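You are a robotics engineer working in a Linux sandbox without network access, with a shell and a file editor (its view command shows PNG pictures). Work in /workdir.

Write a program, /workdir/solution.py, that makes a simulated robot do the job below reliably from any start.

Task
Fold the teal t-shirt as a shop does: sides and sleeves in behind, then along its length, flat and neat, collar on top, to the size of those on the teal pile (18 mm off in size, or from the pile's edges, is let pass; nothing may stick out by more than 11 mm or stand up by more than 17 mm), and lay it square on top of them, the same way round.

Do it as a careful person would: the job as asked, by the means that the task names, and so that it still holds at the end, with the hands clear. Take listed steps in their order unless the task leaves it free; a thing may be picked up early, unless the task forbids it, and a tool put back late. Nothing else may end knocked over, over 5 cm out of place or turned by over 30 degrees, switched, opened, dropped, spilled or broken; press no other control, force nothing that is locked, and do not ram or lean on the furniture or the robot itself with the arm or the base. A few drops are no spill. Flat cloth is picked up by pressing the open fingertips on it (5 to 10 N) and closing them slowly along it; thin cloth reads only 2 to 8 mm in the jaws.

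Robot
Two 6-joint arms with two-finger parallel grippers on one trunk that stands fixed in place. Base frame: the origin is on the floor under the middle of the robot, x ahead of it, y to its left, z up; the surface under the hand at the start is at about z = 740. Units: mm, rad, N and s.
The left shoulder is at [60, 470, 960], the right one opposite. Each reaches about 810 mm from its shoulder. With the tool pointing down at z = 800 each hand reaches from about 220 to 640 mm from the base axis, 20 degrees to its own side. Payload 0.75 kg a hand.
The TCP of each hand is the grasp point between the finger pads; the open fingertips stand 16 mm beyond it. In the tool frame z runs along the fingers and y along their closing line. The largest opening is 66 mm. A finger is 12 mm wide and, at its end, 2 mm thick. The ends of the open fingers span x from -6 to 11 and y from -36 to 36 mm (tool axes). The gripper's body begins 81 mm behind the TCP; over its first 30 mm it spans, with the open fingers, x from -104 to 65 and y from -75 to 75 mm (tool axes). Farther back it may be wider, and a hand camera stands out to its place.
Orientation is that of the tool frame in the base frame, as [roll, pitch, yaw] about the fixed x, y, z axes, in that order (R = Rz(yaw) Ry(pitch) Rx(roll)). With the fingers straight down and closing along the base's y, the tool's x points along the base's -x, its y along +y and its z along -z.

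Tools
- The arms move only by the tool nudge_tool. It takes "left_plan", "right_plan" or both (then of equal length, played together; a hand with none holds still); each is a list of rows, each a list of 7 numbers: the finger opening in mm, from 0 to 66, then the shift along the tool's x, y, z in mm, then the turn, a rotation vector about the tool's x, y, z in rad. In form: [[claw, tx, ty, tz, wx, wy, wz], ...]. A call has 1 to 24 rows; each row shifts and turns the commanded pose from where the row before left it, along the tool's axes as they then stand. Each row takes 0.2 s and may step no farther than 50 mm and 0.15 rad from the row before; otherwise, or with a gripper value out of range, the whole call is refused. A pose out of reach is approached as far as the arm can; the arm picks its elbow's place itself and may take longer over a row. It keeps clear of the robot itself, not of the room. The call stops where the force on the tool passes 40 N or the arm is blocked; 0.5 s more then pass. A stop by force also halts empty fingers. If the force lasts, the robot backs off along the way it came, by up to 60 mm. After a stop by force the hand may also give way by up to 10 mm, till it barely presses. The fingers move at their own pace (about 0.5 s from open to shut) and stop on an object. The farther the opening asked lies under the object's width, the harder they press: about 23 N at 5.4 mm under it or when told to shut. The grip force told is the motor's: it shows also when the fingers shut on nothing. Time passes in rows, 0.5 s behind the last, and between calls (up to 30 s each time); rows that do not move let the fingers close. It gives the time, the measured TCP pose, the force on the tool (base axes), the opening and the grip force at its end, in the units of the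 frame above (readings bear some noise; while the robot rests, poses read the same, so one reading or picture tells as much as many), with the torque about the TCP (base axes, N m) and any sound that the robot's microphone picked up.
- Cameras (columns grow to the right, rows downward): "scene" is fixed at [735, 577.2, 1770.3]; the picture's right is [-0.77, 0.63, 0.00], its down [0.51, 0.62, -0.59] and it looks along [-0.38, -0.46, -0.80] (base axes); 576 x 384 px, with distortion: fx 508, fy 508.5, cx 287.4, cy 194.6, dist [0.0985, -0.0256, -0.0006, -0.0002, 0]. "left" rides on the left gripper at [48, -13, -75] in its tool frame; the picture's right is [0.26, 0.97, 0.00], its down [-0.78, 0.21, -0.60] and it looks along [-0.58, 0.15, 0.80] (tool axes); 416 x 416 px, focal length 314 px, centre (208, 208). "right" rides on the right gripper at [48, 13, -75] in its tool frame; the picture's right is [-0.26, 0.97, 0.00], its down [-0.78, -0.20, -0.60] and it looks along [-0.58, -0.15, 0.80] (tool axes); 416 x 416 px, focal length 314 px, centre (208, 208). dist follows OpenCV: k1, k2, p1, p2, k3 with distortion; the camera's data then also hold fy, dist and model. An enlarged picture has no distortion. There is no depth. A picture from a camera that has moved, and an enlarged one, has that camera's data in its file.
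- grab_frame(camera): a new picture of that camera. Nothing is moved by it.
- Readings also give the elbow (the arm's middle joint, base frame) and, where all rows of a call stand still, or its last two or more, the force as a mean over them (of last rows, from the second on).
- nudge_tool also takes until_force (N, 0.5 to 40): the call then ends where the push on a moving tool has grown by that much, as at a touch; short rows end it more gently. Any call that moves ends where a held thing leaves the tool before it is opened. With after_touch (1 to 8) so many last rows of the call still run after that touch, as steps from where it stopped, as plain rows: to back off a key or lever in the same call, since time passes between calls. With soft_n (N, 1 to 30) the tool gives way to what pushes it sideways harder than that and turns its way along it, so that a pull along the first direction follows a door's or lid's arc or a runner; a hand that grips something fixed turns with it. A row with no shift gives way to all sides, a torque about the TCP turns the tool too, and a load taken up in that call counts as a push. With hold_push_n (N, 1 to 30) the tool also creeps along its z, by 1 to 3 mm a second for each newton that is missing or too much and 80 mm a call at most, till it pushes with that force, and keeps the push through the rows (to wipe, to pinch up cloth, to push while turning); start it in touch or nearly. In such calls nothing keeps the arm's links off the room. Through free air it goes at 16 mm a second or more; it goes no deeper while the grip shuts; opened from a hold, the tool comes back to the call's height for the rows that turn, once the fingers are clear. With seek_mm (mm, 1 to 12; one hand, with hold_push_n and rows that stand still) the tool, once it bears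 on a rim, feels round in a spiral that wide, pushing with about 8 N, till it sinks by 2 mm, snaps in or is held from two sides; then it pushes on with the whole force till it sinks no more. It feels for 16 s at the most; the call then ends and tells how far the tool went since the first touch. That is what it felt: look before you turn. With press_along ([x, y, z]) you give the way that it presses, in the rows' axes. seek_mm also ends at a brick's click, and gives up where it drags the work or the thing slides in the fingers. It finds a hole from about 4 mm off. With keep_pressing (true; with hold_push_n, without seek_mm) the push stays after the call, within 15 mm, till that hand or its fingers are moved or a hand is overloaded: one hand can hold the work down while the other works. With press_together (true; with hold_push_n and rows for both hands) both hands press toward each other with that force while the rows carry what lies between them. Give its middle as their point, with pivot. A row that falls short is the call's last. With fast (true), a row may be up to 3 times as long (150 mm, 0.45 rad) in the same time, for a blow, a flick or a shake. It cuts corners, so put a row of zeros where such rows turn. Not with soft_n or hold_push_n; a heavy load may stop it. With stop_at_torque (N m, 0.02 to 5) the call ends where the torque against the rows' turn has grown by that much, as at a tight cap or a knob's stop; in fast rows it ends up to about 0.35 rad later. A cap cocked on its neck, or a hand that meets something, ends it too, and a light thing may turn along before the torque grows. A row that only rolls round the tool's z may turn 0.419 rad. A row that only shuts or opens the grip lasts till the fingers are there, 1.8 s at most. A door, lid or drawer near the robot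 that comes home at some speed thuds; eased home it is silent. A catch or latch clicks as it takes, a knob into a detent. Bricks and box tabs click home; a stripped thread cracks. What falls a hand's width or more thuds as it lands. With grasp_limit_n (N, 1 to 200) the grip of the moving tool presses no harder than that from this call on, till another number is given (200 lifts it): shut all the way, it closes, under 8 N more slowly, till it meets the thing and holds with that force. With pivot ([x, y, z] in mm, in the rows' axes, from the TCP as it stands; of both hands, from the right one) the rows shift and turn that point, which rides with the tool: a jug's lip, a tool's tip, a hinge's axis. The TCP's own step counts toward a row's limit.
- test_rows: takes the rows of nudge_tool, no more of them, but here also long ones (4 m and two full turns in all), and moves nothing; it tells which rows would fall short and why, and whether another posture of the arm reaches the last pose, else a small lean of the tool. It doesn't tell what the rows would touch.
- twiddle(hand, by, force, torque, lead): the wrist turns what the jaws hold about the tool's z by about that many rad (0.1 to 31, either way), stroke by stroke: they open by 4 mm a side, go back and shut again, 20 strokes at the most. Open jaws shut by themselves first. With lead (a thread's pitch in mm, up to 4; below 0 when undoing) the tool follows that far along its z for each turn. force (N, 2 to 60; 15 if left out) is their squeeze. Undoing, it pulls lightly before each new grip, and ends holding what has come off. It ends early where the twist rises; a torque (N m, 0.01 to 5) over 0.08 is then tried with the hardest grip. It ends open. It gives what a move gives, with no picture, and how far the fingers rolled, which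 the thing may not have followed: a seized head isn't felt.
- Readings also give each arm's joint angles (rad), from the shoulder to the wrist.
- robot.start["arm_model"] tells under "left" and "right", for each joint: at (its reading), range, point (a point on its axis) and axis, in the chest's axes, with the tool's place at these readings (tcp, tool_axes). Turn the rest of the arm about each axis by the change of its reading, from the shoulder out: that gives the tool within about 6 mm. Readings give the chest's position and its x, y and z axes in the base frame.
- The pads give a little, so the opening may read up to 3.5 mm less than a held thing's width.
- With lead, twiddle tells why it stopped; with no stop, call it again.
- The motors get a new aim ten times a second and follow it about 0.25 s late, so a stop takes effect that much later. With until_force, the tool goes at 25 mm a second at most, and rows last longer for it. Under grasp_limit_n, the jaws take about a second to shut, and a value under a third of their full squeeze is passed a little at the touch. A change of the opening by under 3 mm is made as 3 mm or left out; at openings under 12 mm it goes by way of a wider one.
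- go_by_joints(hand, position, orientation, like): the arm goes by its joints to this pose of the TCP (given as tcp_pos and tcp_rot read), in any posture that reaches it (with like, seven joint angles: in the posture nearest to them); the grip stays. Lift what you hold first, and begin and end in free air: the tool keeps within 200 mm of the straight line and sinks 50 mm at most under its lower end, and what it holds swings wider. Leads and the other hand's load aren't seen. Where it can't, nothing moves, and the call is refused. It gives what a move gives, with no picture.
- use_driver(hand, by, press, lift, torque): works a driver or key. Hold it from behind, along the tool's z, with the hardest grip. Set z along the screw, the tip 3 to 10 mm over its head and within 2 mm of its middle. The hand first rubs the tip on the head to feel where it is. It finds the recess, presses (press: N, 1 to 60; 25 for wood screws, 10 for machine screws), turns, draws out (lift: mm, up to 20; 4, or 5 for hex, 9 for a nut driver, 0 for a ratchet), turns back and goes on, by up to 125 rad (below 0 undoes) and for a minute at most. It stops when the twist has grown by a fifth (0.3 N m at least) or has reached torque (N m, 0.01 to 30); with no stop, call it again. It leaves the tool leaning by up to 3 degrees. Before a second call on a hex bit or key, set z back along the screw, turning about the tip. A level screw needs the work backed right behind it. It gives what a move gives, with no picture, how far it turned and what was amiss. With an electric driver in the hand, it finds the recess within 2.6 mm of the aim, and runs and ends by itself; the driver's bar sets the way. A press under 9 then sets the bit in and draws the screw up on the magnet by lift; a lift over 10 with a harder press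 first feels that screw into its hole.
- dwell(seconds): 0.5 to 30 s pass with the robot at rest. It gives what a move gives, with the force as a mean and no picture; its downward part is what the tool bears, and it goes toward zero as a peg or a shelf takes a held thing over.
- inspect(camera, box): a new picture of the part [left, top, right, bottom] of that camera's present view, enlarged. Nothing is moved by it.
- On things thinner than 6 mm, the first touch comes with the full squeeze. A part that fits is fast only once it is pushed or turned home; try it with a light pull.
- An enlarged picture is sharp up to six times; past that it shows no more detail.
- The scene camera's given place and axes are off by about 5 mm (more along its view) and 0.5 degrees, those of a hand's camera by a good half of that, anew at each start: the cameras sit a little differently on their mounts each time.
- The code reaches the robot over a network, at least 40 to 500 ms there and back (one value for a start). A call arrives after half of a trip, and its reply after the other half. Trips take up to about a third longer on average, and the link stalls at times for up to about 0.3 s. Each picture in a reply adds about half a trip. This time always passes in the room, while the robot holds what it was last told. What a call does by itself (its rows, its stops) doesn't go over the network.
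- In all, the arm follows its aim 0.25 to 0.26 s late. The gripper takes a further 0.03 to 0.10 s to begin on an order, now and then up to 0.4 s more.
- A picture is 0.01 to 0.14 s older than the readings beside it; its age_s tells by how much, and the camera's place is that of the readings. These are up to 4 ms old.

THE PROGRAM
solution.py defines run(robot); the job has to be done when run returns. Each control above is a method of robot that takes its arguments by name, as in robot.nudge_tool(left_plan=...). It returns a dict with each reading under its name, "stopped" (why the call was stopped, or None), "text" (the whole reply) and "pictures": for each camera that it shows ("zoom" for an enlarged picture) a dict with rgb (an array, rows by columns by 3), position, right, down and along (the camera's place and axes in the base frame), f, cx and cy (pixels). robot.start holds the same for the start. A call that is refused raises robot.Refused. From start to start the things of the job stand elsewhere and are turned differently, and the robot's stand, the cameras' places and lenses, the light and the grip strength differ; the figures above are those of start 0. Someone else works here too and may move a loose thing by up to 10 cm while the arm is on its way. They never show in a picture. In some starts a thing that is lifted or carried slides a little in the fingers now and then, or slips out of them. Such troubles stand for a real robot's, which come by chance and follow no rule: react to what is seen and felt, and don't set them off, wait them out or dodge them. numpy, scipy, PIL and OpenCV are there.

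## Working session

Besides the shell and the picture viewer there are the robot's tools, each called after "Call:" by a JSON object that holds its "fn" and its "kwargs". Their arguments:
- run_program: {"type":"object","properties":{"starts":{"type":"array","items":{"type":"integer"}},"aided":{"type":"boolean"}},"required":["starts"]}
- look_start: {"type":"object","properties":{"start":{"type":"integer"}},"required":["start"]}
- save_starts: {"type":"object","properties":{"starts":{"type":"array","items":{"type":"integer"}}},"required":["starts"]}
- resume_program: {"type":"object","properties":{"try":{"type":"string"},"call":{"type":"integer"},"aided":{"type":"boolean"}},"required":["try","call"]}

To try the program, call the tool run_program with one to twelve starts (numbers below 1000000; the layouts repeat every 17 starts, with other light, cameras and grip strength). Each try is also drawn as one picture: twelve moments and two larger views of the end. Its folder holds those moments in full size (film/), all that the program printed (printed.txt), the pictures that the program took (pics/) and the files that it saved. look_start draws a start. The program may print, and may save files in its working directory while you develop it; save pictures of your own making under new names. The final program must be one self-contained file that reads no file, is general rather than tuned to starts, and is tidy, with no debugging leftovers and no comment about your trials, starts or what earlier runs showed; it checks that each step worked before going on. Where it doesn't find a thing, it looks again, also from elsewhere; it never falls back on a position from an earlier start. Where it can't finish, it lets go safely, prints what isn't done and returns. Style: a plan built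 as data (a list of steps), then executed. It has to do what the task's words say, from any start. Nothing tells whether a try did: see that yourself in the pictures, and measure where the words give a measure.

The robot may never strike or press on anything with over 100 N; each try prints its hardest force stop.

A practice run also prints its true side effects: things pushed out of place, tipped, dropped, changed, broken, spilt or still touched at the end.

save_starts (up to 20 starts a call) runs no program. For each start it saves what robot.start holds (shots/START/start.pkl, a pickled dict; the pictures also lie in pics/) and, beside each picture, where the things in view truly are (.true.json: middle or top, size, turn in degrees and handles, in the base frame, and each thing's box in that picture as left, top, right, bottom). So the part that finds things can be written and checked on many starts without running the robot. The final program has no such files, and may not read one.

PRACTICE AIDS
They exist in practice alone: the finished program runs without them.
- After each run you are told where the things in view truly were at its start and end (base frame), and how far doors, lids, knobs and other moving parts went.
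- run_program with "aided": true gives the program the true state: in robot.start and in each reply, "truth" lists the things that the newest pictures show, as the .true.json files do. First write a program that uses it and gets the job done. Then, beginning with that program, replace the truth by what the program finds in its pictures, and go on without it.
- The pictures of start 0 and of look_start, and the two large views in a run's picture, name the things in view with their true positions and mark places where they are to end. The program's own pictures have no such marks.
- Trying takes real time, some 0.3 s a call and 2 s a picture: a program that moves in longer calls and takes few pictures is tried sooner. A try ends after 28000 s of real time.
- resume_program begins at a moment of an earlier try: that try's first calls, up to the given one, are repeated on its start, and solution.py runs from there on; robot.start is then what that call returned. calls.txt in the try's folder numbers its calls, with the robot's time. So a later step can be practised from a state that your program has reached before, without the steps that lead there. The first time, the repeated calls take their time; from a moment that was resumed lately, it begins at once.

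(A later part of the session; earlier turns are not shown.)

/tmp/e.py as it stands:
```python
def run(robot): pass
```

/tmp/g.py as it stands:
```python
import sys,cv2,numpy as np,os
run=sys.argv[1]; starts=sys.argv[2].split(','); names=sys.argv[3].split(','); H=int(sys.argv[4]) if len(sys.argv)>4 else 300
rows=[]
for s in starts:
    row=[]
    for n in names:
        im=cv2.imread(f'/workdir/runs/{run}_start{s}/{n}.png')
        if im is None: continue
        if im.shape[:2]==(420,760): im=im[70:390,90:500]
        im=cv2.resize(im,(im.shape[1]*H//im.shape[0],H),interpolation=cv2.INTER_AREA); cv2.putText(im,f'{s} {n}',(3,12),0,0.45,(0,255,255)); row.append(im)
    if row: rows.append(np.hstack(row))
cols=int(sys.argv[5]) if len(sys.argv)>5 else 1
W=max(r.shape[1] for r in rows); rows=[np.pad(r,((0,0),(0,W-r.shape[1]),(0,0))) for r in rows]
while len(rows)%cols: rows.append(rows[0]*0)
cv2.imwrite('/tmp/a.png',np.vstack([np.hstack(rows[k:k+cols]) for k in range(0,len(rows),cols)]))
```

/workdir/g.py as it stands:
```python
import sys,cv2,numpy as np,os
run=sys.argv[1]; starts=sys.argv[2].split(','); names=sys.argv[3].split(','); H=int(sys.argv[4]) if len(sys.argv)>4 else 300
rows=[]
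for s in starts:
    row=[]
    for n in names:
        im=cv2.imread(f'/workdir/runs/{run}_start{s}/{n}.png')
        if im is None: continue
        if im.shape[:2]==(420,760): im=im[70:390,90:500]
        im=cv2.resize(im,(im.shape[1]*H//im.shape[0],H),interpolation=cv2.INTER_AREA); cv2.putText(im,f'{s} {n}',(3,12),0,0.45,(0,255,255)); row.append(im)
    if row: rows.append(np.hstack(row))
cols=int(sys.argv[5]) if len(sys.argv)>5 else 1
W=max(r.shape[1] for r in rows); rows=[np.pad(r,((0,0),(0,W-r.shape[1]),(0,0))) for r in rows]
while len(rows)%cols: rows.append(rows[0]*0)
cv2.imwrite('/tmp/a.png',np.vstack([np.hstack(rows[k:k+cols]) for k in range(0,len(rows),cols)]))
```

```bash
cd /workdir; python3 sq.py 024 62,63,65,67;  python3 g.py 024 51,53,54,58,59 g1,g2,g3,g4,g5 300
```

```text
== 62 layout 11 {'faults': [], 'style': 1, 'style2': 0, 'depth': 0, 'rest': 0}
      g1 len [-123 121] edges [ -89 -99 -104 -107 -113 -118 -111] [102 111 118 125 135 143 139] emblem [-34 -4]
  -1 1[  69. -116.] -2.6     top 821 c [-4,5] [[-114,92],[-122,-82],[80,-136],[89,144]] hem [[83,116],[74,-64]] neck [118,-18] slab [0. 0.]
  1 1[ 66. 116.] -5.1        top 822 c [-5,1] [[-113,92],[-125,-83],[77,-139],[80,140]] hem [[81,114],[72,-70]] neck [116,-23] slab [ -3. -15.]
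      g2 len [-129 117] edges [-108 -116 -121 -124 -131 -141 -123] [ 88 97 103 105 109 120 106] emblem [-39 -22]
  pat(-92,                   top 821 c [-5,1] [[-115,93],[-125,-84],[77,-139],[80,140]] hem [[81,114],[72,-70]] neck [116,-23] slab [ -3. -15.]
  pat(-15,                   top 816 c [-5,1] [[-116,93],[-125,-84],[77,-138],[81,141]] hem [[81,114],[72,-70]] neck [116,-22] slab [ -3. -15.]
  pat(20, -                  top 816 c [-6,1] [[-116,93],[-126,-84],[77,-138],[82,140]] hem [[81,114],[73,-70]] neck [116,-23] slab [ -3. -15.]
  pat(50, 5                  top 816 c [-6,1] [[-116,93],[-126,-84],[77,-138],[82,141]] hem [[82,113],[73,-71]] neck [116,-23] slab [ -3. -15.]
  pat(80, -                  top 816 c [-6,1] [[-116,93],[-126,-84],[77,-138],[82,141]] hem [[82,113],[73,-71]] neck [116,-23] slab [ -3. -15.]
      g3 len [-130 118] edges [-108 -116 -121 -124 -129 -139 -121] [ 90 98 103 106 112 121 110] emblem [-39 -22]
  1 0[ 63. 104.] 0.6         top 816 c [-5,1] [[-116,93],[-126,-84],[77,-138],[84,140]] hem [[83,113],[73,-71]] neck [116,-24] slab [ -3. -15.]
  -1 0[  68. -100.] 7.0      top 815 c [-5,3] [[-118,93],[-124,-84],[81,-137],[81,142]] hem [[82,115],[74,-66]] neck [117,-20] slab [-5. -7.]
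      g4 len [-131 116] edges [-102 -109 -113 -116 -121 -131 -108] [ 99 105 112 115 120 132 110] emblem [-41 -14]
      g5 len [-130 117] edges [-102 -110 -114 -117 -121 -129 -109] [ 99 105 111 115 121 131 110] emblem [-39 -14]
   HEIGHT 32
  pushpile                   top 815 c [-5,2] [[-119,94],[-125,-87],[82,-137],[83,141]] hem [[81,117],[71,-66]] neck [120,-21] slab [ -39. -301.]
  pushpile                   top 814 c [-6,8] [[-125,-82],[80,-136],[81,144],[-121,99]] hem [[79,118],[70,-60]] neck [117,-15] slab [  32. -144.]
== 63 layout 12 {'faults': [], 'style': 2, 'style2': 3, 'depth': -12, 'rest': 0}
      g1 len [-128 117] edges [ -91 -102 -110 -114 -118 -120 -119] [102 107 112 118 130 132 127] emblem [-40 -7]
  -1 2[  67. -102.] 10.2     top 824 c [-7,0] [[-125,84],[-114,-89],[99,-115],[86,126]] hem [[57,86],[89,-85]] neck [111,-14] slab [0. 0.]
  1 2[ 68. 101.] 10.1        top 826 c [-7,-1] [[-124,86],[-114,-89],[99,-115],[88,122]] hem [[61,81],[89,-85]] neck [112,-15] slab [0. 0.]
      g2 len [-128 116] edges [ -91 -102 -109 -113 -116 -116 -115] [104 108 112 116 125 131 128] emblem [-40 -7]
  pat(-92,                   top 824 c [-30,-11] [[-148,76],[-137,-103],[75,-125],[63,112]] hem [[37,72],[68,-96]] neck [87,-25] slab [21. 13.]
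  pat(-15,                   top 820 c [-30,-19] [[-147,70],[-137,-111],[74,-135],[63,105]] hem [[37,64],[67,-108]] neck [87,-34] slab [21. 13.]
  pat(20, -                  top 820 c [-30,-22] [[-146,68],[-137,-113],[72,-140],[64,99]] hem [[39,62],[69,-113]] neck [87,-39] slab [21. 13.]
  pat(50, 5                  top 818 c [-30,-23] [[-146,66],[-139,-111],[73,-140],[61,102]] hem [[41,62],[71,-118]] neck [91,-41] slab [21. 13.]
  pat(80, -                  top 818 c [-28,-26] [[-145,64],[-139,-114],[74,-144],[63,100]] hem [[44,59],[74,-123]] neck [93,-45] slab [21. 13.]
      g3 len [-120 130] edges [-102 -110 -113 -115 -119 -124 -124] [ 93 105 112 117 114 116 114] emblem [-41 -20]
  1 3[65. 94.] 1.3           top 819 c [-31,-28] [[-148,61],[-141,-118],[73,-145],[61,97]] hem [[42,60],[71,-125]] neck [92,-46] slab [ 19. -14.]
  -1 3[ 69. -94.] 8.2        top 818 c [-34,-19] [[-150,70],[-144,-108],[69,-135],[57,107]] hem [[39,69],[70,-127]] neck [88,-37] slab [15. 10.]
      g4 len [-130 131] edges [-102 -110 -115 -117 -119 -123 -104] [105 113 121 120 120 120 107] emblem [-56 -14]
      g5 len [-127 131] edges [-103 -111 -115 -117 -120 -128 -110] [100 109 117 118 115 116 109] emblem [-51 -18]
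   HEIGHT 32
  pushpile                   top 816 c [-32,-27] [[-149,62],[-143,-117],[72,-138],[59,99]] hem [[44,64],[73,-119]] neck [92,-46] slab [  21. -289.]
  pushpile                   top 817 c [-31,-26] [[-145,67],[-143,-112],[71,-137],[61,100]] hem [[45,64],[72,-116]] neck [92,-46] slab [  70. -296.]
== 65 layout 14 {'faults': [], 'style': 3, 'style2': 1, 'depth': 0, 'rest': 2}
      g1 len [-122 123] edges [ -91 -97 -103 -106 -111 -113 -115] [ 90 99 104 105 104 101 102] emblem [-35 -2]
  -1 3[ 70. -95.] 10.1       top 826 c [-4,-2] [[-111,89],[-113,-85],[97,-109],[114,98]] hem [[70,19],[87,-37]] neck [118,-16] slab [0. 0.]
  1 3[67. 96.] 4.7           top 826 c [-3,-2] [[-109,92],[-113,-85],[96,-110],[116,94]] hem [[71,16],[87,-38]] neck [120,-18] slab [0. 0.]
      g2 len [-122 124] edges [ -88 -97 -101 -103 -102 -111 -106] [ 93 100 103 102 100 101 99] emblem [-34 -1]
  pat(-92,                   top 824 c [-16,-5] [[-124,89],[-125,-88],[83,-114],[103,91]] hem [[59,12],[75,-43]] neck [103,-21] slab [0. 0.]
  pat(-15,                   top 819 c [-16,-5] [[-123,91],[-125,-88],[84,-112],[102,93]] hem [[60,13],[74,-42]] neck [101,-19] slab [0. 0.]
  pat(20, -                  top 815 c [-16,-6] [[-123,91],[-125,-88],[82,-116],[103,94]] hem [[63,13],[76,-45]] neck [104,-22] slab [0. 0.]
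  pat(50, 5                  top 815 c [-15,-6] [[-123,91],[-125,-88],[90,-111],[103,94]] hem [[62,12],[78,-46]] neck [107,-23] slab [0. 0.]
  pat(80, -                  top 815 c [-15,-6] [[-123,91],[-125,-88],[89,-114],[103,96]] hem [[61,13],[77,-48]] neck [107,-24] slab [0. 0.]
      g3 len [-131 116] edges [ -97 -103 -108 -109 -112 -113 -105] [ 92 101 102 102 100 101 99] emblem [-45 -4]
  1 1[ 64. 117.] -7.1        top 815 c [-16,-7] [[-123,90],[-128,-89],[87,-117],[103,93]] hem [[61,11],[76,-49]] neck [106,-27] slab [0. 0.]
  -1 1[  68. -115.] -3.1     top 815 c [-15,-4] [[-122,93],[-127,-86],[81,-121],[104,96]] hem [[62,14],[77,-47]] neck [108,-24] slab [-1. -3.]
      g4 len [-132 115] edges [ -99 -105 -111 -114 -112 -118 -105] [ 91 100 101 100 96 98 95] emblem [-46 -6]
      g5 len [-130 118] edges [ -97 -101 -109 -112 -111 -116 -110] [ 91 100 102 100 97 99 94] emblem [-41 -6]
   HEIGHT 32
  pushpile                   top 815 c [-13,-5] [[-125,-89],[94,-113],[108,96],[-122,92]] hem [[62,16],[80,-47]] neck [113,-23] slab [ -56. -438.]
  pushpile                   top 815 c [-14,-5] [[-127,-88],[92,-115],[108,95],[-122,94]] hem [[62,15],[79,-49]] neck [112,-25] slab [  19. -323.]
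== 67 layout 16 {'faults': [], 'style': 0, 'style2': 3, 'depth': -12, 'rest': 2}
      g1 len [-122 122] edges [ -94 -103 -107 -112 -118 -128 -118] [104 109 112 117 126 129 140] emblem [-36 -5]
  -1 0[  67. -104.] 4.7      top 818 c [2,3] [[-101,97],[-108,-87],[83,-134],[100,135]] hem [[96,122],[79,-67]] neck [120,-21] slab [0. 0.]
  1 0[ 67. 103.] 4.1         top 822 c [2,3] [[-101,97],[-108,-88],[83,-134],[99,128]] hem [[96,117],[79,-67]] neck [120,-23] slab [ 1. -1.]
      g2 len [-122 124] edges [ -94 -105 -109 -114 -116 -129 -116] [102 108 111 114 123 122 130] emblem [-36 -7]
   TROUBLE check the folded shirt stopped in row 6 (right hand): the force on the t[ WARN:0@0.088] global loadsave.cpp:275 findDecoder imread_('/workdir/runs/024_start54/g3.png'): can't open/read file: check file path/integrity
[ WARN:0@0.088] global loadsave.cpp:275 findDecoder imread_('/workdir/runs/024_start54/g4.png'): can't open/read file: check file path/integrity
[ WARN:0@0.088] global loadsave.cpp:275 findDecoder imread_('/workdir/runs/024_start54/g5.png'): can't open/read file: check file path/integrity
```

View /tmp/a.png

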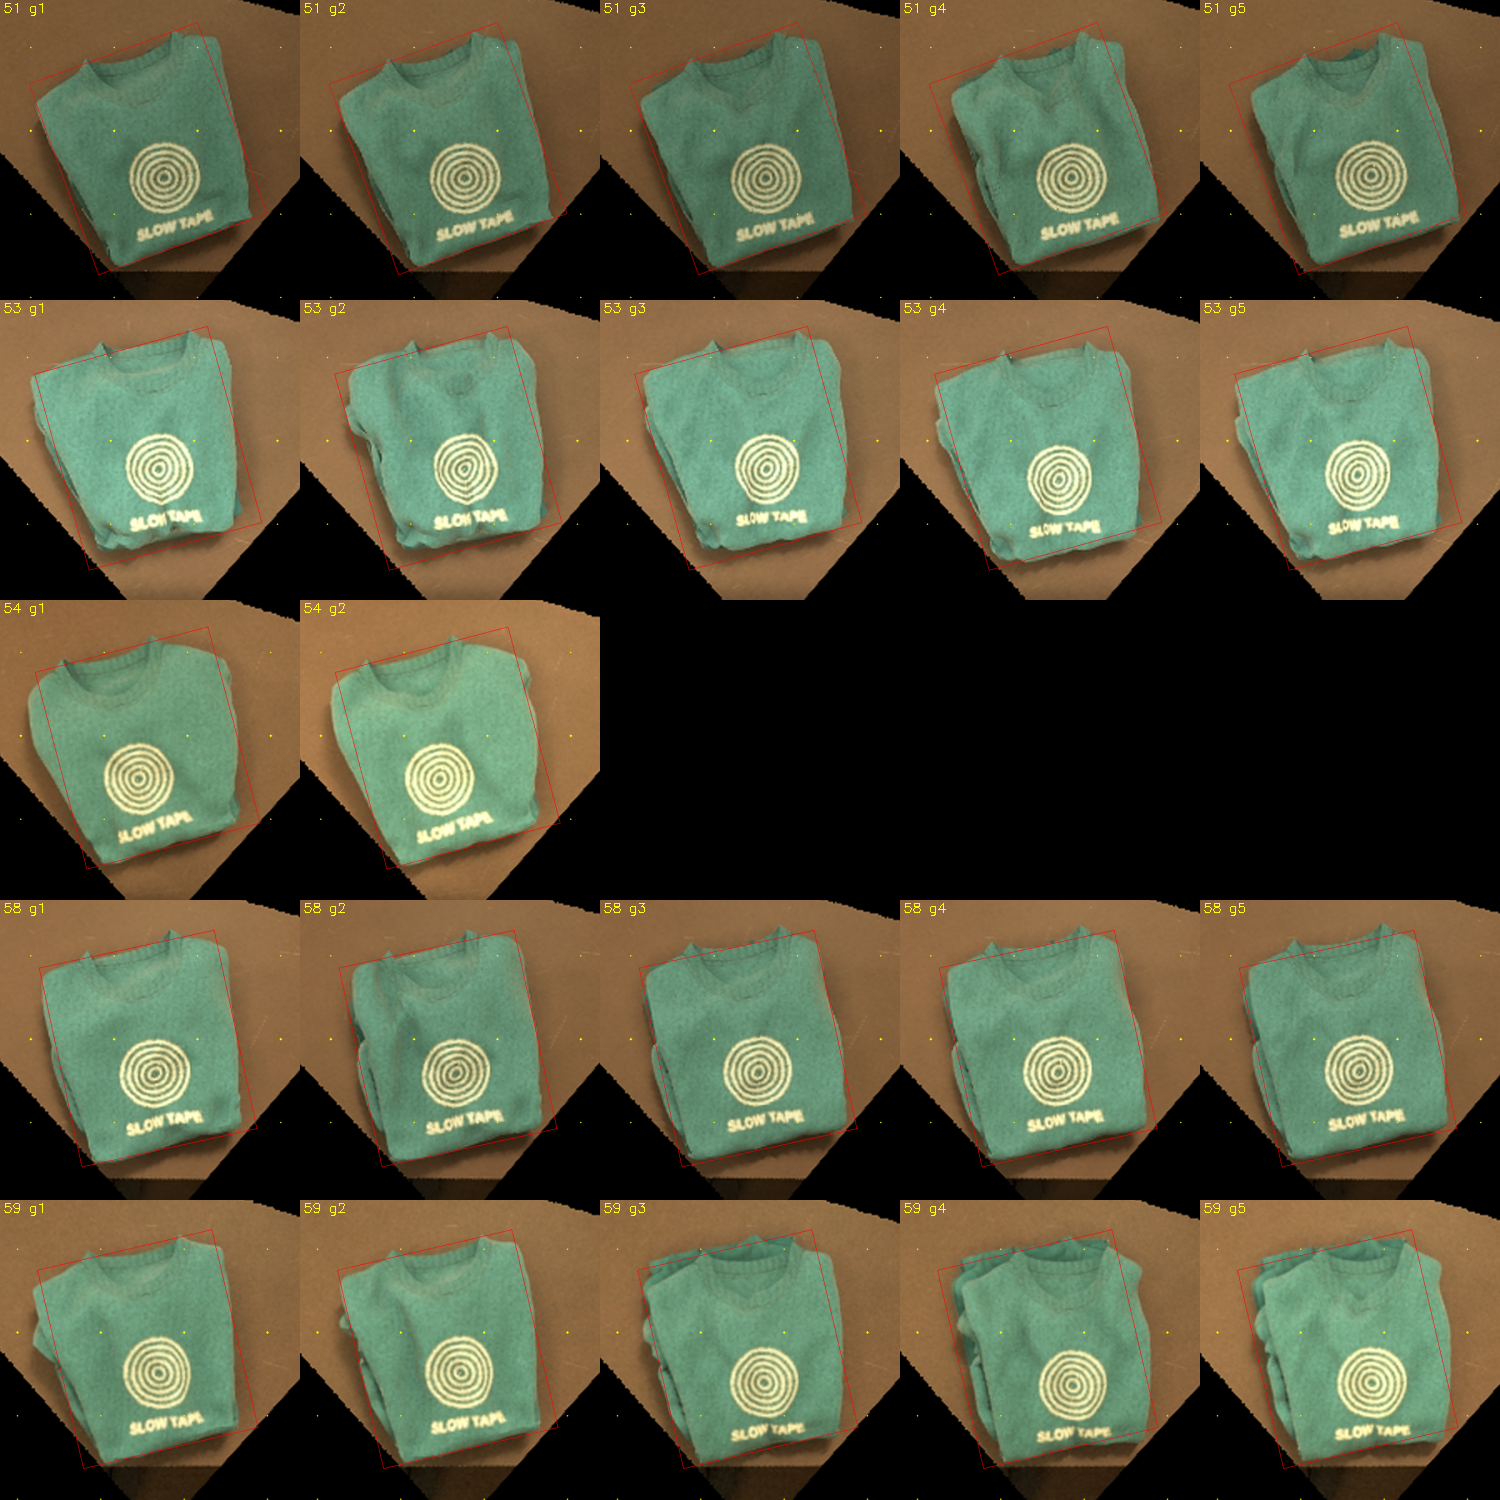

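```bash
cd /workdir; ls; wc -l d3/*.py; cat m3.sh
```

```text
__pycache__
b.sh
d2
d3
dev
endp.py
errs.py
g.py
gaps.py
gp.py
hang.py
ld.py
m3.sh
mk.sh
mock.py
mont.py
neck.py
pics
pk.py
pushes.py
r.py
runs
shots
sim
solution.py
sq.py
start0
t_fit.py
   211 d3/a.py
   254 d3/b.py
   196 d3/c.py
   112 d3/d.py
    68 d3/dev.py
   521 d3/e.py
   413 d3/e022.py
   455 d3/e023.py
  1205 d3/sol018.py
  1227 d3/sol019.py
  1279 d3/sol023.py
    12 d3/v.py
    12 d3/x.py
  5965 total
#!/bin/bash
cd /workdir; ./mk.sh d3/a.py d3/b.py d3/dev.py d3/v.py d3/c.py d3/d.py d3/e.py
```

```bash
cd /workdir; cat d3/e.py
```

```text
# ---------------------------------------------------------------- the steps

OVERVIEW = [((340, 215, 1260), (340, 100), 1.57), ((450, 215, 1230), (610, 100), 1.57)]
SURVEY = [((300, 250, 1250), (450, 200), -2.4), ((330, 300, 1150), (480, 250), 0), ((450, 250, 1050), (500, 300), 0),
          ((330, 520, 1200), (480, 560), 0), ((400, 500, 1250), (450, 520), 1.7), ((330, 330, 1250), (480, 200), 1.57)] + OVERVIEW
STRIP_EDGE, STRIP_TURN, STRIP_WIDTHS = np.array([278., 112.]), 0.145, (193., 183.)
FAR_LEFT = (0.45, 1)


class Job:
    """What the steps share: the arms, the pile's place and where it belongs, and the shirt as last seen."""

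    def __init__(self, robot):
        self.arms = Arms(robot)
        self.pile = self.home = self.shirt = self.rims = None
        self.first_grip, self.regrasps, self.on_pile = ('left', (0, 1)), 1, False

    def sweep(self, stations, middle=0.):
        """Views from the left hand's stations and their mirror images for the right hand."""
        views = []
        for (x, y, z), (to_x, to_y), down in stations:
            views += self.arms.look(**{h: looking(h, [x, middle + s * y, z], [to_x, middle + s * to_y], s * down)
                                       for h, s in SIDE.items()})
        return views

    def find_shirt(self, views, height=0.):
        pieces = Map(views, height).pieces(footprint(self.pile, 18))
        expect(pieces, 'the shirt is not in sight')
        self.shirt = pieces[0]
        return self.shirt

    def overview(self, middle=0., height=0., name='o'):
        order = -1 if self.arms.where('left')[0] > 430 else 1
        views = self.sweep(OVERVIEW[::order], middle)
        record(self, views, name, middle)  # DEV
        return self.find_shirt(views, height)

    def on_rim(self, q):
        tips = fingertips(q)[:2] + np.outer((-18, 0, 18), axes(q)[:2, 1])
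        return self.rims[tuple(np.clip((tips - CORNER) / CELL + 0.5, 0, np.subtract(MAP_SHAPE, 1)).astype(int).T)].any()

    def pinch_near(self, hand, xy, inward, yaws, most_turn=0.5, **options):
        """A pinch at xy, or as little farther inward as reach and the card's rim call for; None if there is none."""
        poses = [pinch_pose(hand, xy + depth * inward, yaws, most_turn, **options) for depth in range(0, 43, 6)]
        q = min((q for q in poses if q is not None), key=self.on_rim, default=None)  # DEV
        log('TAKE', hand, xy.round(), None if q is None else (q.round(2), self.on_rim(q), [k for k, p in enumerate(poses) if p is q]))  # DEV
        return min((q for q in poses if q is not None), key=self.on_rim, default=None)

    def pinch_of_tip(self, hand, toward, depth):
        tip, out = self.shirt.tip(toward)
        yaws = sorted((angle_of(out), angle_of(-out)), key=lambda yaw: abs(wrap(yaw - azimuth(hand, tip))))
        return self.pinch_near(hand, tip - depth * out, -out, yaws, 1.3)

    def find_pile(self, near, turned=0.):
        """Looks down on the pile, again if it is not where it was expected; it may have turned less than meant."""
        for _ in range(3):
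            views = self.arms.look(right=looking_down('right', near[:2]))
            pieces = Map(views, PILE_TOP + (11 if self.on_pile else -5)).pieces(least=15000)
            expect(pieces, 'the pile is not in sight')
            turns = near[2] + np.arange(min(-turned, 0) - 0.3, max(-turned, 0) + 0.3, 0.025)
            self.pile, fit = fit_pile(np.any([piece.mask for piece in pieces], 0), near, turns, 7 * self.on_pile)
            record_pile(self, views, fit)  # DEV
            if np.linalg.norm((self.pile - near)[:2]) < 45:
                break
            near, turned = self.pile, 0.
        expect(fit > 0.3, 'the pile is not in sight')
        return views

    def slide_pile(self, goal, weights, fence):
        for count in range(6):
            off = off_goal(self.pile, goal, weights)[0]
            if off < 15 + 2 * count:
                break
            push, cost = next_push(self.pile, goal, weights, fence)
            log('PUSH', self.pile.round(2), goal.round(2), round(off), 'cost', round(cost), push.places[-1, 0].round(2))  # DEV
            if off < 30 and cost > 1.5 * off - 8:
                break
            push_pile(self.arms, push)
            self.find_pile(push.places[-1, 0], push.places[-1, 0, 2] - self.pile[2])
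        return off_goal(self.pile, goal, weights)[0]


def survey(job):
    """Calibrates the arms on the table's marks, and finds the pile and the shirt."""
    views = []
    for middle in (0., -120., 120.):
        views += job.sweep(SURVEY if not views else SURVEY[3:], middle)
        agreeing = [job.arms.calibration.fit(views, reach) for reach in (70, 16)][-1]
        log(agreeing)  # DEV
        for piece in Map(views, PILE_TOP - 5).pieces():
            emblem = piece.emblem()
            if emblem is not None:
                place, size = piece.box(angle_of(piece.middle - emblem))
                log('PIECE', place.round(2), size.round(), round(piece.area / size.prod(), 2))  # DEV
                if np.abs(size / 2 - PILE_HALF).max() < 22 and piece.area > 0.8 * size.prod():
                    job.pile = place
        if job.pile is not None and min(agreeing.values()) >= 40:
            break
    expect(job.pile is not None, 'the teal pile is not in sight')
    job.rims = Map(views).rims()
    im = draw(views); im[(job.rims & ~shrunk(job.rims, 2))[::-1, ::-1]] = (255, 0, 0); cv2.imwrite('m0.png', im[..., ::-1])  # DEV
    job.find_shirt(views[-6:])


def take_tip(job, hand, toward, viewpoint, depth=20., seen=False):
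    """Pinches the shirt where it reaches farthest that way, looking anew before each further try."""
    for extra in (0, 8, 16, 40):
        if extra or not seen:
            job.find_shirt(job.arms.look(**{hand: viewpoint}))
        q = job.pinch_of_tip(hand, toward, depth + extra)
        if q is not None:
            job.arms.pinch(44., 7., **{hand: q})
            if job.arms.holds(hand, 1.5):
                return
            job.arms.release([hand], OPEN)
    raise Trouble('the fingers did not get a corner of the shirt')


def take_corner(job):
    """A hand takes the shirt by an outer point."""
    grips = [job.first_grip] + [(h, (x, s * y)) for h, s in SIDE.items() for x, y in ((0, 1), (-1, 1), (-1, 0))]
    hand, toward = next((grip for grip in grips if job.pinch_of_tip(*grip, 20.) is not None), (None, None))
    expect(hand, 'the shirt lies out of reach')
    if (hand, toward) != job.first_grip:
        job.regrasps = 2
    job.first_grip = 'left', FAR_LEFT
    s, tip = SIDE[hand], job.shirt.tip(toward)[0]
    viewpoint = looking(hand, [max(tip[0] - 60, 270), tip[1] + s * 50, 1020], tip)
    job.arms.move(**{hand: viewpoint, OTHER[hand]: looking(OTHER[hand], [380, -s * 330, 1100], [420, -s * 100])})
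    take_tip(job, hand, toward, viewpoint)


def take_diagonal(job):
    """Hung by one point and trailed aside, the shirt ends in its farthest corner, which the other hand takes."""
    arms = job.arms
    holder = max(HANDS, key=arms.held)
    for _ in range(job.regrasps):
        free, s = OTHER[holder], SIDE[holder]
        if arms.gap[free] == 0:
            arms.release([free], OPEN, rise=40)
        arms.carry(**{holder: [arms.aim(holder, 150) + shift([-20, -s * 40]), aloft(holder, [350, -s * 50, 1200]),
                               aloft(holder, [320, -s * 110, 1355])],
                      free: [looking(free, [380, -s * 380, 1100], [420, -s * 150])] * 3})
        viewpoint = looking(free, [360, -s * 130, 1080], [380, -s * 30])
        trail = ((320, -110, 1300), (340, 60, 1235), (380, 220, 1110), (400, 390, 960))
        arms.carry(**{holder: [aloft(holder, [x, s * y, z]) for x, y, z in trail],
                      free: [arms.aim(free)] * 2 + [looking(free, [380, -s * 250, 1080], [400, -s * 60]), viewpoint]})
        take_tip(job, free, (0, -s), viewpoint, 24.)
        holder = free
    arms.carry(**{holder: arms.aim(holder, 150), OTHER[holder]: aloft(OTHER[holder], [380, -SIDE[holder] * 350, 1080])})


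def take_sleeves(job):
    """Laid out by its diagonal, the shirt trails its free sleeve near the hand that has the hem, which changes over."""
    arms, middle = job.arms, 115.
    stations = ((330, 1190), (280, 1160), (290, 1110), (420, 1040), (590, 870))
    arms.carry(**{h: [aloft(h, [x, middle + s * 245, z]) for x, z in stations] for h, s in SIDE.items()})
    for hand in ('right', 'left'):
        s = SIDE[hand]
        viewpoint = looking(hand, [350, middle + s * 225, 1130], [380, middle + s * 105])
        arms.move(gaps={hand: OPEN}, **{hand: [arms.aim(hand), arms.aim(hand), arms.aim(hand, 100) + shift([-30, 0]), viewpoint]})
        x, y = job.find_shirt([arms.view(hand)]).tip((-1, 0))[0]
        record(job, KEPT_VIEWS[-1:], 'm2')  # DEV
        log('M2', hand, x, y)  # DEV
        expect(x < 460, 'no sleeve trails from the shirt')
        if hand == 'left' or y < middle + 10:
            take_tip(job, hand, (-1, s * 0.36), viewpoint, seen=True)
            break
        take_tip(job, hand, (0.7, -1), looking(hand, [500, -180, 1080], [530, -80]), 24.)
    other = OTHER[hand]
    arms.carry(**{hand: arms.aim(hand, 230) + shift([0, -80 if hand == 'right' else 0]),
                  other: aloft(other, [500, 280 if other == 'left' else -210, 1020], -0.9 * SIDE[other])})


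def side_by_side(middle, half, height, turned=0., inward=0.3):
    line = way(np.pi / 2 + turned)
    return {h: fingers_at(h, np.array(middle) + s * half * line, height, turned - s * np.pi / 2, -s * inward * line)
            for h, s in SIDE.items()}


def lay_by_sleeves(job):
    """Lays the shirt down away from the robot, so that its hem lies flat in front."""
    y = np.clip(job.pile[1] + 415, 0, 40)
    stations = ((380, 205, 470), (250, 225, 460))
    job.arms.carry(**path(*[side_by_side((x, y), half, height) for x, half, height in stations]))
    fault(job, 'sleeves')  # DEV
    job.arms.carry(**path(*[side_by_side((x, y), 225, height) for x, height in ((250, 400), (400, 290), (560, 120), (625, 25))]))
    job.arms.release(HANDS, 44.)
    shirt = job.overview(name='m4')
    width = np.linalg.norm(shirt.tip((-1, 1))[0] - shirt.tip((-1, -1))[0])
    log('M4', round(width), shirt.area, shirt.tip((-1, 1))[0], shirt.tip((-1, -1))[0])  # DEV
    expect(290 < width < 385 and shirt.area > 103000, 'the hem does not lie spread')


def lay_by_hem(job):
    """Hangs the shirt by the corners of its hem and lays it down toward the robot, flat with the collar away."""
    arms = job.arms
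    corners = {h: job.shirt.tip((-1, s))[0] for h, s in SIDE.items()}
    line = unit(corners['left'] - corners['right'])
    up = -across(line)
    poses = {h: job.pinch_near(h, corners[h] + 17 * up - 14 * s * line, up, [angle_of(-s * line)]) for h, s in SIDE.items()}
    arms.grasp(34., poses, dict.fromkeys(HANDS, 6 * up))
    half = Pair(arms).span / 2 + 4
    rising = (((340, 0), half - 4, 170), ((480, 0), half, 380), ((620, -4), half, 485), ((722, -8), half, 475, -0.06))
    arms.carry(rest=2, **path(*[side_by_side(*station) for station in rising]))
    fault(job, 'hem')  # DEV
    sinking = ((665, 425), (570, 360), (470, 280), (380, 180), (308, 82), (281, 32))
    arms.carry(**path(*[side_by_side((x, 56 - 0.088 * x), half, height, -0.085) for x, height in sinking]))
    arms.move(25, **side_by_side((270, 32), half, 6, -0.085, 0.15))
    arms.release(HANDS, 46., (-14, 0))
    shirt = job.overview(15., name='m5')
    hem, along = body_of(shirt)
    widths = np.diff(shirt.edges(hem, along, np.arange(40, 250, 30)), axis=0)[0]
    length, emblem = shirt.span(hem, along)[1], shirt.emblem()
    log('M5', hem.round(), along.round(3), widths.round(), round(length), None if emblem is None else spin(emblem - hem, -angle_of(along)).round())  # DEV
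    expect(np.abs(widths - 348).max() < 32 and 435 < length < 505, 'the shirt does not lie flat')
    if V['faults'][:1] == [('face', None)]: V['faults'].pop(0); emblem = None  # DEV
    if emblem is None:
        job.first_grip = 'right', (-1, 1)
    expect(emblem is not None, 'the shirt lies face down')
    expect(np.abs(spin(emblem - hem, -angle_of(along)) - [length - 168, 0]).max() < 25, 'the shirt does not lie straight')


def body_of(shirt):
    """The middle of the spread shirt's hem, and the way from there to its collar."""
    middle, along = shirt.axis(shirt.middle, way(-0.08), np.arange(-170, 1, 10))
    return middle + along * shirt.span(middle, along, 120)[0], along


def tuck_first_side(job):
    """Hangs the shirt by the line of the first fold, turns it across and lays it down over that side and sleeve."""
    arms, width = job.arms, 40.
    hem, along = body_of(job.shirt)
    right = -across(along)
    at_hem, at_collar = (hem + right * (breadth / 2 - 5) for breadth in STRIP_WIDTHS)
    ends = job.shirt.span(at_hem, along, 6)[0] + 18, job.shirt.span(at_collar, along, 6)[1] - 21
    poses = {'left': job.pinch_near('left', at_hem + along * ends[0], along, [angle_of(along)]),
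             'right': job.pinch_near('right', at_collar + along * ends[1], -along, [angle_of(along)])}
    arms.grasp(width, poses, {'left': 6 * along, 'right': -6 * along})
    pair, out, heading = Pair(arms), way(STRIP_TURN), np.pi / 2 + STRIP_TURN
    end = STRIP_EDGE + out * (width / 2 + 5)
    arms.carry(rest=3, **path(pair(pair.middle + [3, 10], pair.heading, 70, keep=1),
                              pair(pair.middle + [5, 45], pair.heading - 0.3, 180, keep=0.5),
                              pair((480, 25), heading + 0.65, 300), pair((575, 110), heading + 0.2, 378),
                              pair(end + 338 * out, heading, 366, slack=-3)))

    def laying(ahead, height):
        return pair(end + ahead * out, heading, height, min(0.35, ahead / 300), (0, -0.4 * (ahead < 200)), slack=-3)

    arms.carry(38, **path(*[laying(*p) for p in ((310, 305), (250, 238), (195, 168), (160, 125), (95, 70), (50, 35))]))
    arms.move(25, **path(laying(14, 16), laying(0, 10)))
    arms.settle(**laying(0, 10))
    arms.release(HANDS, width + 4, -16 * out)
    job.first_grip = 'left', (1, -0.6)
    shirt = job.overview(STRIP_EDGE[1], 3., name='f0')
    edge, along = near_edge_of(shirt)
    far, near = shirt.edges(edge, along, np.arange(-180, 201, 20))
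    emblem = shirt.emblem()
    log('F0', edge.round(), along.round(3), near.round(), (near - far)[-9:].round(), shirt.span(edge, along).round(), None if emblem is None else spin(emblem - edge, -angle_of(along)).round())  # DEV
    fault(job, 'f0')  # DEV
    expect(emblem is not None and np.abs(near).max() < 20 and np.abs(far[-8:] + 268).max() < 40, 'the first side is not tucked in well')


def near_edge_of(shirt):
    return shirt.axis(STRIP_EDGE + 100 * way(STRIP_TURN), way(np.pi / 2 + STRIP_TURN), np.arange(-170, 171, 10), (0, 1))


def tuck_second_side(job):
    """Lifts the line of the second fold until that side and sleeve hang, and lays it back over them."""
    arms, width = job.arms, 40.
    edge, along = near_edge_of(job.shirt)
    out = -across(along)
    at_hem, at_collar = (edge + out * (breadth - 4) for breadth in STRIP_WIDTHS)
    ends = job.shirt.span(at_hem, along, 6)[1] - 18, job.shirt.span(at_collar, along, 6)[0] + 21
    poses = {'left': job.pinch_near('left', at_hem + along * ends[0], -along, [angle_of(-along)]),
             'right': job.pinch_near('right', at_collar + along * ends[1], along, [angle_of(along)])}
    arms.grasp(width, poses, {'left': -6 * along, 'right': 6 * along})
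    pair = Pair(arms)
    end = pair.middle - out * ((pair.middle - (at_hem + at_collar) / 2) @ out)

    def over(back, height):
        return pair(end - back * out, pair.heading, height, keep=1., slack=-3)

    arms.carry(35, rest=2, **path(over(18, 42), over(53, 95), over(98, 133), over(128, 142)))
    arms.carry(28, **path(*[over(back, height) for back, height in ((124, 112), (87, 66), (47, 34), (13, 16), (0, 10))]))
    arms.settle(**over(0, 10))
    arms.release(HANDS, width + 4, 24 * out)
    shirt = job.overview(STRIP_EDGE[1], 6., name='f1')
    collar, along = strip_of(shirt, along)
    widths = np.diff(shirt.edges(collar, along, np.arange(50, 451, 25)), axis=0)[0]
    emblem = shirt.emblem()
    log('F1', collar.round(), along.round(3), widths.round(), shirt.span(collar, along).round(), None if emblem is None else spin(emblem - collar, -angle_of(along)).round())  # DEV
    fault(job, 'f1')  # DEV
    expect(emblem is not None and 150 < widths.min() and widths.max() < 250, 'the second side is not tucked in well')


def strip_of(shirt, along):
    """The middle of the strip's collar end, and the way from there along the strip."""
    half = np.diff(shirt.span(shirt.middle, along))[0] / 2 - 45
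    middle, along = shirt.axis(shirt.middle, along, np.linspace(-half, half, 30))
    return middle + along * shirt.span(middle, along)[0], along


def fetch_pile(job):
    """Slides the pile up to the strip's collar, where both hands reach it."""
    collar, along = strip_of(job.shirt, way(np.pi / 2 + STRIP_TURN))
    job.arms.move(left=parked('left'), right=job.arms.aim('right'))
    job.find_pile(job.pile)
    job.home = job.pile if job.home is None else job.home
    beside, line = collar - along * (PILE_HALF[1] + 7), across(along)
    goal = np.append(beside + line * (388 - beside[0]) / line[0], 0.22)
    off = job.slide_pile(goal, np.array([0.9, 0.9, 75]), (collar, along))
    log('FETCHED', job.pile.round(2), goal.round(2), round(off))  # DEV
    expect(off < 40, 'the pile did not come near enough')
    if ((footprint(job.pile, 0) & job.shirt.mask).sum() > 20):
        log('TOUCH')  # DEV


def fold_onto_pile(job):
    """Hangs the strip by the line of its cross fold and lays it on the pile with the collar on top."""
    arms, width, place, chest, half = job.arms, 48., job.pile, 248., 58.
    collar, along = strip_of(job.shirt, way(np.pi / 2 + STRIP_TURN))
    line = -across(along)
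    right, left = job.shirt.edges(collar, along, chest + np.arange(-40, 1, 10)).mean(1)
    crease = collar + along * chest - line * (right + left) / 2
    poses = {'left': job.pinch_near('left', crease + half * line, -line, [angle_of(-line) + 0.1], height=4., least_lean=0.4),
             'right': job.pinch_near('right', crease - half * line - 3.5 * along, line, [angle_of(line)], height=4., least_lean=0.72)}
    expect(all(q is not None for q in poses.values()), 'the strip lies out of reach')
    arms.move(gaps=dict.fromkeys(HANDS, width), **{h: poses[h] + shift(s * 40 * line, 150) for h, s in SIDE.items()})
    arms.grasp(width, poses, {h: s * 3 * line for h, s in SIDE.items()}, 9., 4.6)
    pair, forward = Pair(arms), way(place[2])
    skew, length = wrap(pair.heading - angle_of(line)), (pair.middle - collar) @ along
    heading = place[2] + np.pi / 2 + 0.04 + 0.3 * skew
    end = place[:2] - forward * (length / 2 - 22) + across(forward) * ((pair.middle - crease) @ line)
    log('FOLD', 'skew', round(skew, 3), 'length', round(length), 'end', end.round())  # DEV

    def both(middle, heading, height, forward=0., slack=1.):
        """The right hand leans inward as far as the left one has to."""
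        reached = -pair(middle, heading, height, forward, (0.4, 0.4), slack=slack)['left'][3:5] @ way(heading)
        return pair(middle, heading, height, forward, (0.4, max(reached, 0.72)), slack=slack)

    def over_pile(ahead, height, tilt=0., slack=1.):
        return both(end + forward * ahead, heading, PILE_TOP + height, tilt, slack)

    hang = next((d for d in range(236, 200, -4) if reaches('left', over_pile(d, 272)['left'])), 200)
    tilt = next((t for t in np.arange(0.35, -0.3, -0.05) if reaches('left', over_pile(-22, 15, t)['left'])), -0.3)
    log('HANG', hang)  # DEV
    log('TILT', round(tilt, 2))  # DEV
    arms.carry(25, **pair(pair.middle, pair.heading, 70, keep=1., slack=6))
    arms.carry(35, **path(both(pair.middle, pair.heading, 170, slack=8), both(pair.middle, pair.heading, 260, slack=8),
                          both((pair.middle + end + forward * hang) / 2, (pair.heading + heading) / 2, PILE_TOP + 265, slack=8),
                          over_pile(hang, 252, slack=8)))
    arms.settle(**over_pile(hang, 252))
    lags = arms.lags(**over_pile(hang, 252))
    stations = [over_pile(hang * share, height, max(tilt, 0.35 * share))
                for share, height in ((0.89, 203), (0.64, 138), (0.36, 74), (0.16, 40))]
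    job.on_pile = True
    arms.carry(30, **{h: [q + lags[h] * [1, 1, 0.5, 0, 0, 0] for q in qs] for h, qs in path(*stations).items()})
    for _ in range(2):
        arms.settle(**over_pile(0, 22, tilt))
    arms.release(HANDS, 44., -forward * 20)
    arms.move(**{h: [arms.aim(h, 40) + shift([30, s * 70]), aloft(h, [380, place[1] + s * 260, 1080])] for h, s in SIDE.items()})


def on_pile(place, along, aside):
    return place[:2] + spin(np.array([along, aside], float), place[2])


def push_side(job, side, style):
    """The right fingertips nudge a side of the folded shirt in, where it has spread near the collar."""
    arms, place = job.arms, job.pile
    lean, stations = STYLES[style]
    inward = -side * across(way(place[2]))
    poses = [fingers_at('right', on_pile(place, 68, side * (off + 7)), PILE_TOP + height, place[2] + np.pi / 2, lean * inward)
             for off, height in stations]
    arms.move(gaps={'right': 54.}, right=[poses[0] + shift(rise=110), poses[0]])
    arms.settle(right=poses[0])
    lag = arms.lags(right=None)['right'] * [1, 1, 1, 0, 0, 0]
    arms.move(15, right=[q + lag for q in poses[1:]])
    arms.settle(right=poses[-1])
    log('   pushed to', spin(fingertips(arms.where('right'))[:2] - place[:2], -place[2]).round(), (fingertips(arms.where('right'))[2] - TABLE - PILE_TOP).round(1))  # DEV
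    arms.move(30, right=[arms.aim('right') - shift(40 * inward), arms.aim('right', 110) - shift(45 * inward)])


def pat(job, spots, depth, rest):
    """The open right fingertips press the folded shirt flat at these places."""
    arms, place = job.arms, job.pile
    above, down = ([fingers_at('right', on_pile(place, *spot), PILE_TOP + height, place[2]) for spot in spots] for height in (62, depth))
    arms.move(gaps={'right': 44.}, right=[above[0] + shift(rise=40), above[0]])
    arms.move(35, right=[q for a, d in zip(above, down) for q in (a, d, *[d] * rest, a + shift(rise=6))])


def height_of_packet(job):
    """The left camera looks across the pile, level with the shirt on it."""
    arms, place = job.arms, job.pile
    yaw = place[2] - np.pi / 2 - 0.15
    q = pose(at(on_pile(place, 0, 330), 85), 0.95 * way(yaw), yaw)
    q -= pose(axes(q) @ CAMERA['left'][0])
    arms.move(gaps={'left': OPEN}, left=[q + shift(rise=150), q], right=[aloft('right', [380, place[1] - 260, 1080])] * 2)
    arms.settle(left=q)
    view = arms.view('left')
    cv2.imwrite(numbered('sl') + '.png', view.rgb[..., ::-1])  # DEV
    arms.move(left=[q + shift(rise=200), parked('left')])
    return view.rise(np.array([on_pile(place, along, 0) for along in range(-100, 101, 2)]), PILE_TOP)


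def check_packet(job):
    """Looks at the folded shirt from above and from the side."""
    arms, place = job.arms, job.pile

    def look(name):
        record_packet(job, arms.look(right=looking_down('right', place[:2])), place, PILE_TOP, name)
    arms.move(left=parked('left'), right=looking_down('right', place[:2]))
    look('g1')
    if arms.reading['time_s'] > 480: return  # DEV
    for side in (-1, 1):
        push_side(job, side, V['style'])
        log('SQUARED', side, V['style']); tell(arms.robot, ('right',))
    look('g2')
    for spots in (((-92, -42), (-92, 42)), ((-15, 44), (-15, -44)), ((20, -55), (20, 33)), ((50, 55), (50, -33)), ((80, -48), (80, 48))):
        pat(job, spots, V['depth'], V['rest'])
        log('PAT', spots); tell(arms.robot, ('right',))
    look('g3')
    for side in (1, -1):
        push_side(job, side, V['style2'])
        log('SQUARED', side, V['style2']); tell(arms.robot, ('right',))
    look('g4')
    pat(job, ((35, -44), (35, 0), (35, 44), (65, 22), (65, -22)), V['depth'] - 12, V['rest'])
    look('g5')
    log('HEIGHT', height_of_packet(job))


def return_pile(job):
    """Slides the pile back to where it stood."""
    if job.home is not None:
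        off = job.slide_pile(job.home, np.array([0.7, 0.7, 55]), (np.array([0., 60.]), way(np.pi / 2)))
        job.arms.move(**{h: parked(h) for h in HANDS})
        expect(off < 35, 'the pile is not back in its place')


def put_down(job):
    """Lowers what a hand still holds onto the middle of the table, its held point last, and lets go."""
    arms = job.arms
    holder = max(HANDS, key=arms.held)
    free = [h for h in HANDS if h != holder or not arms.holds(h)]
    lifted = {h: arms.aim(h, np.clip(950 - arms.aim(h)[2], 0, 120)) for h in HANDS}
    arms.move(gaps=dict.fromkeys(free, OPEN), **{h: [arms.aim(h)] * 3 + [lifted[h], parked(h)] for h in free})
    if holder not in free:
        lowering = ((340, -50, 1300), (320, 30, 1340), (345, 40, 1130), (365, 85, 950), (380, 185, 830))
        arms.move(**{holder: [lifted[holder]] + [aloft(holder, p) for p in lowering]})
        arms.release([holder], OPEN)
        job.first_grip, job.on_pile = (holder, FAR_LEFT), False


def take_off_pile(job):
    """Lifts a shirt that lies badly off the pile by its shoulder."""
    if job.on_pile:
        place = job.pile
        q = job.pinch_near('right', on_pile(place, 70, 60), -way(place[2]), [place[2]], height=PILE_TOP + 8)
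        job.arms.grasp(50., {'right': q}, {'right': -20 * way(place[2])})
        put_down(job)
        job.first_grip = 'left', FAR_LEFT


def search(job):
    """Finds the shirt anew, wherever it has come to lie."""
    views, job.regrasps = [], 2
    for middle in (40., -200., 250.):
        views += job.sweep(OVERVIEW, middle)
        if Map(views).pieces(footprint(job.pile, 18), 15000):
            break
    record(job, views, 'r', 40.)  # DEV
    job.find_shirt(views)


# ---------------------------------------------------------------- the plan

START_OVER = [('put the shirt down', put_down),
              ('take the shirt off the pile', take_off_pile),
              ('slide the pile back', return_pile),
              ('find the shirt again', search)]
PLAN = [('take the shirt by a corner', take_corner),
        ('take the opposite corner', take_diagonal),
        ('take both sleeves', take_sleeves),
        ('lay the shirt out by its sleeves', lay_by_sleeves),
        ('lay it flat by its hem', lay_by_hem),
        ('tuck in the first side and sleeve', tuck_first_side),
        ('tuck in the second side and sleeve', tuck_second_side),
        ('slide the pile within reach', fetch_pile),
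        ('fold the shirt along its length onto the pile', fold_onto_pile),
        ('check the folded shirt', check_packet)]
FINISH = [('empty the hands', put_down),
          ('slide the pile back', return_pile)]


def carry_out(job, steps):
    """Runs steps in their order, and returns what went wrong in the first that fails."""
    for name, step in steps:
        if job.arms.reading['time_s'] > 545 and steps is not FINISH and name != 'check the folded shirt': return 'cap'  # DEV
        log('STEP', name)  # DEV
        try:
            step(job)
        except (Trouble, job.arms.robot.Refused) as trouble:
            log('TROUBLE', name, trouble)  # DEV
            return f'{name}: {trouble}'
        except Exception:  # DEV
            import traceback; log('CRASH', traceback.format_exc()); return 'crash'  # DEV


def run(robot):
    choose_variant(robot)  # DEV
    job = Job(robot)
    survey(job)
    trouble = carry_out(job, PLAN)
    for _ in range(5):
        if trouble and trouble != 'cap':
            print(trouble)
            trouble = carry_out(job, START_OVER + PLAN)
    if job.arms.reading['time_s'] < 520:  # DEV
        carry_out(job, FINISH)
    finish(job)  # DEV
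```

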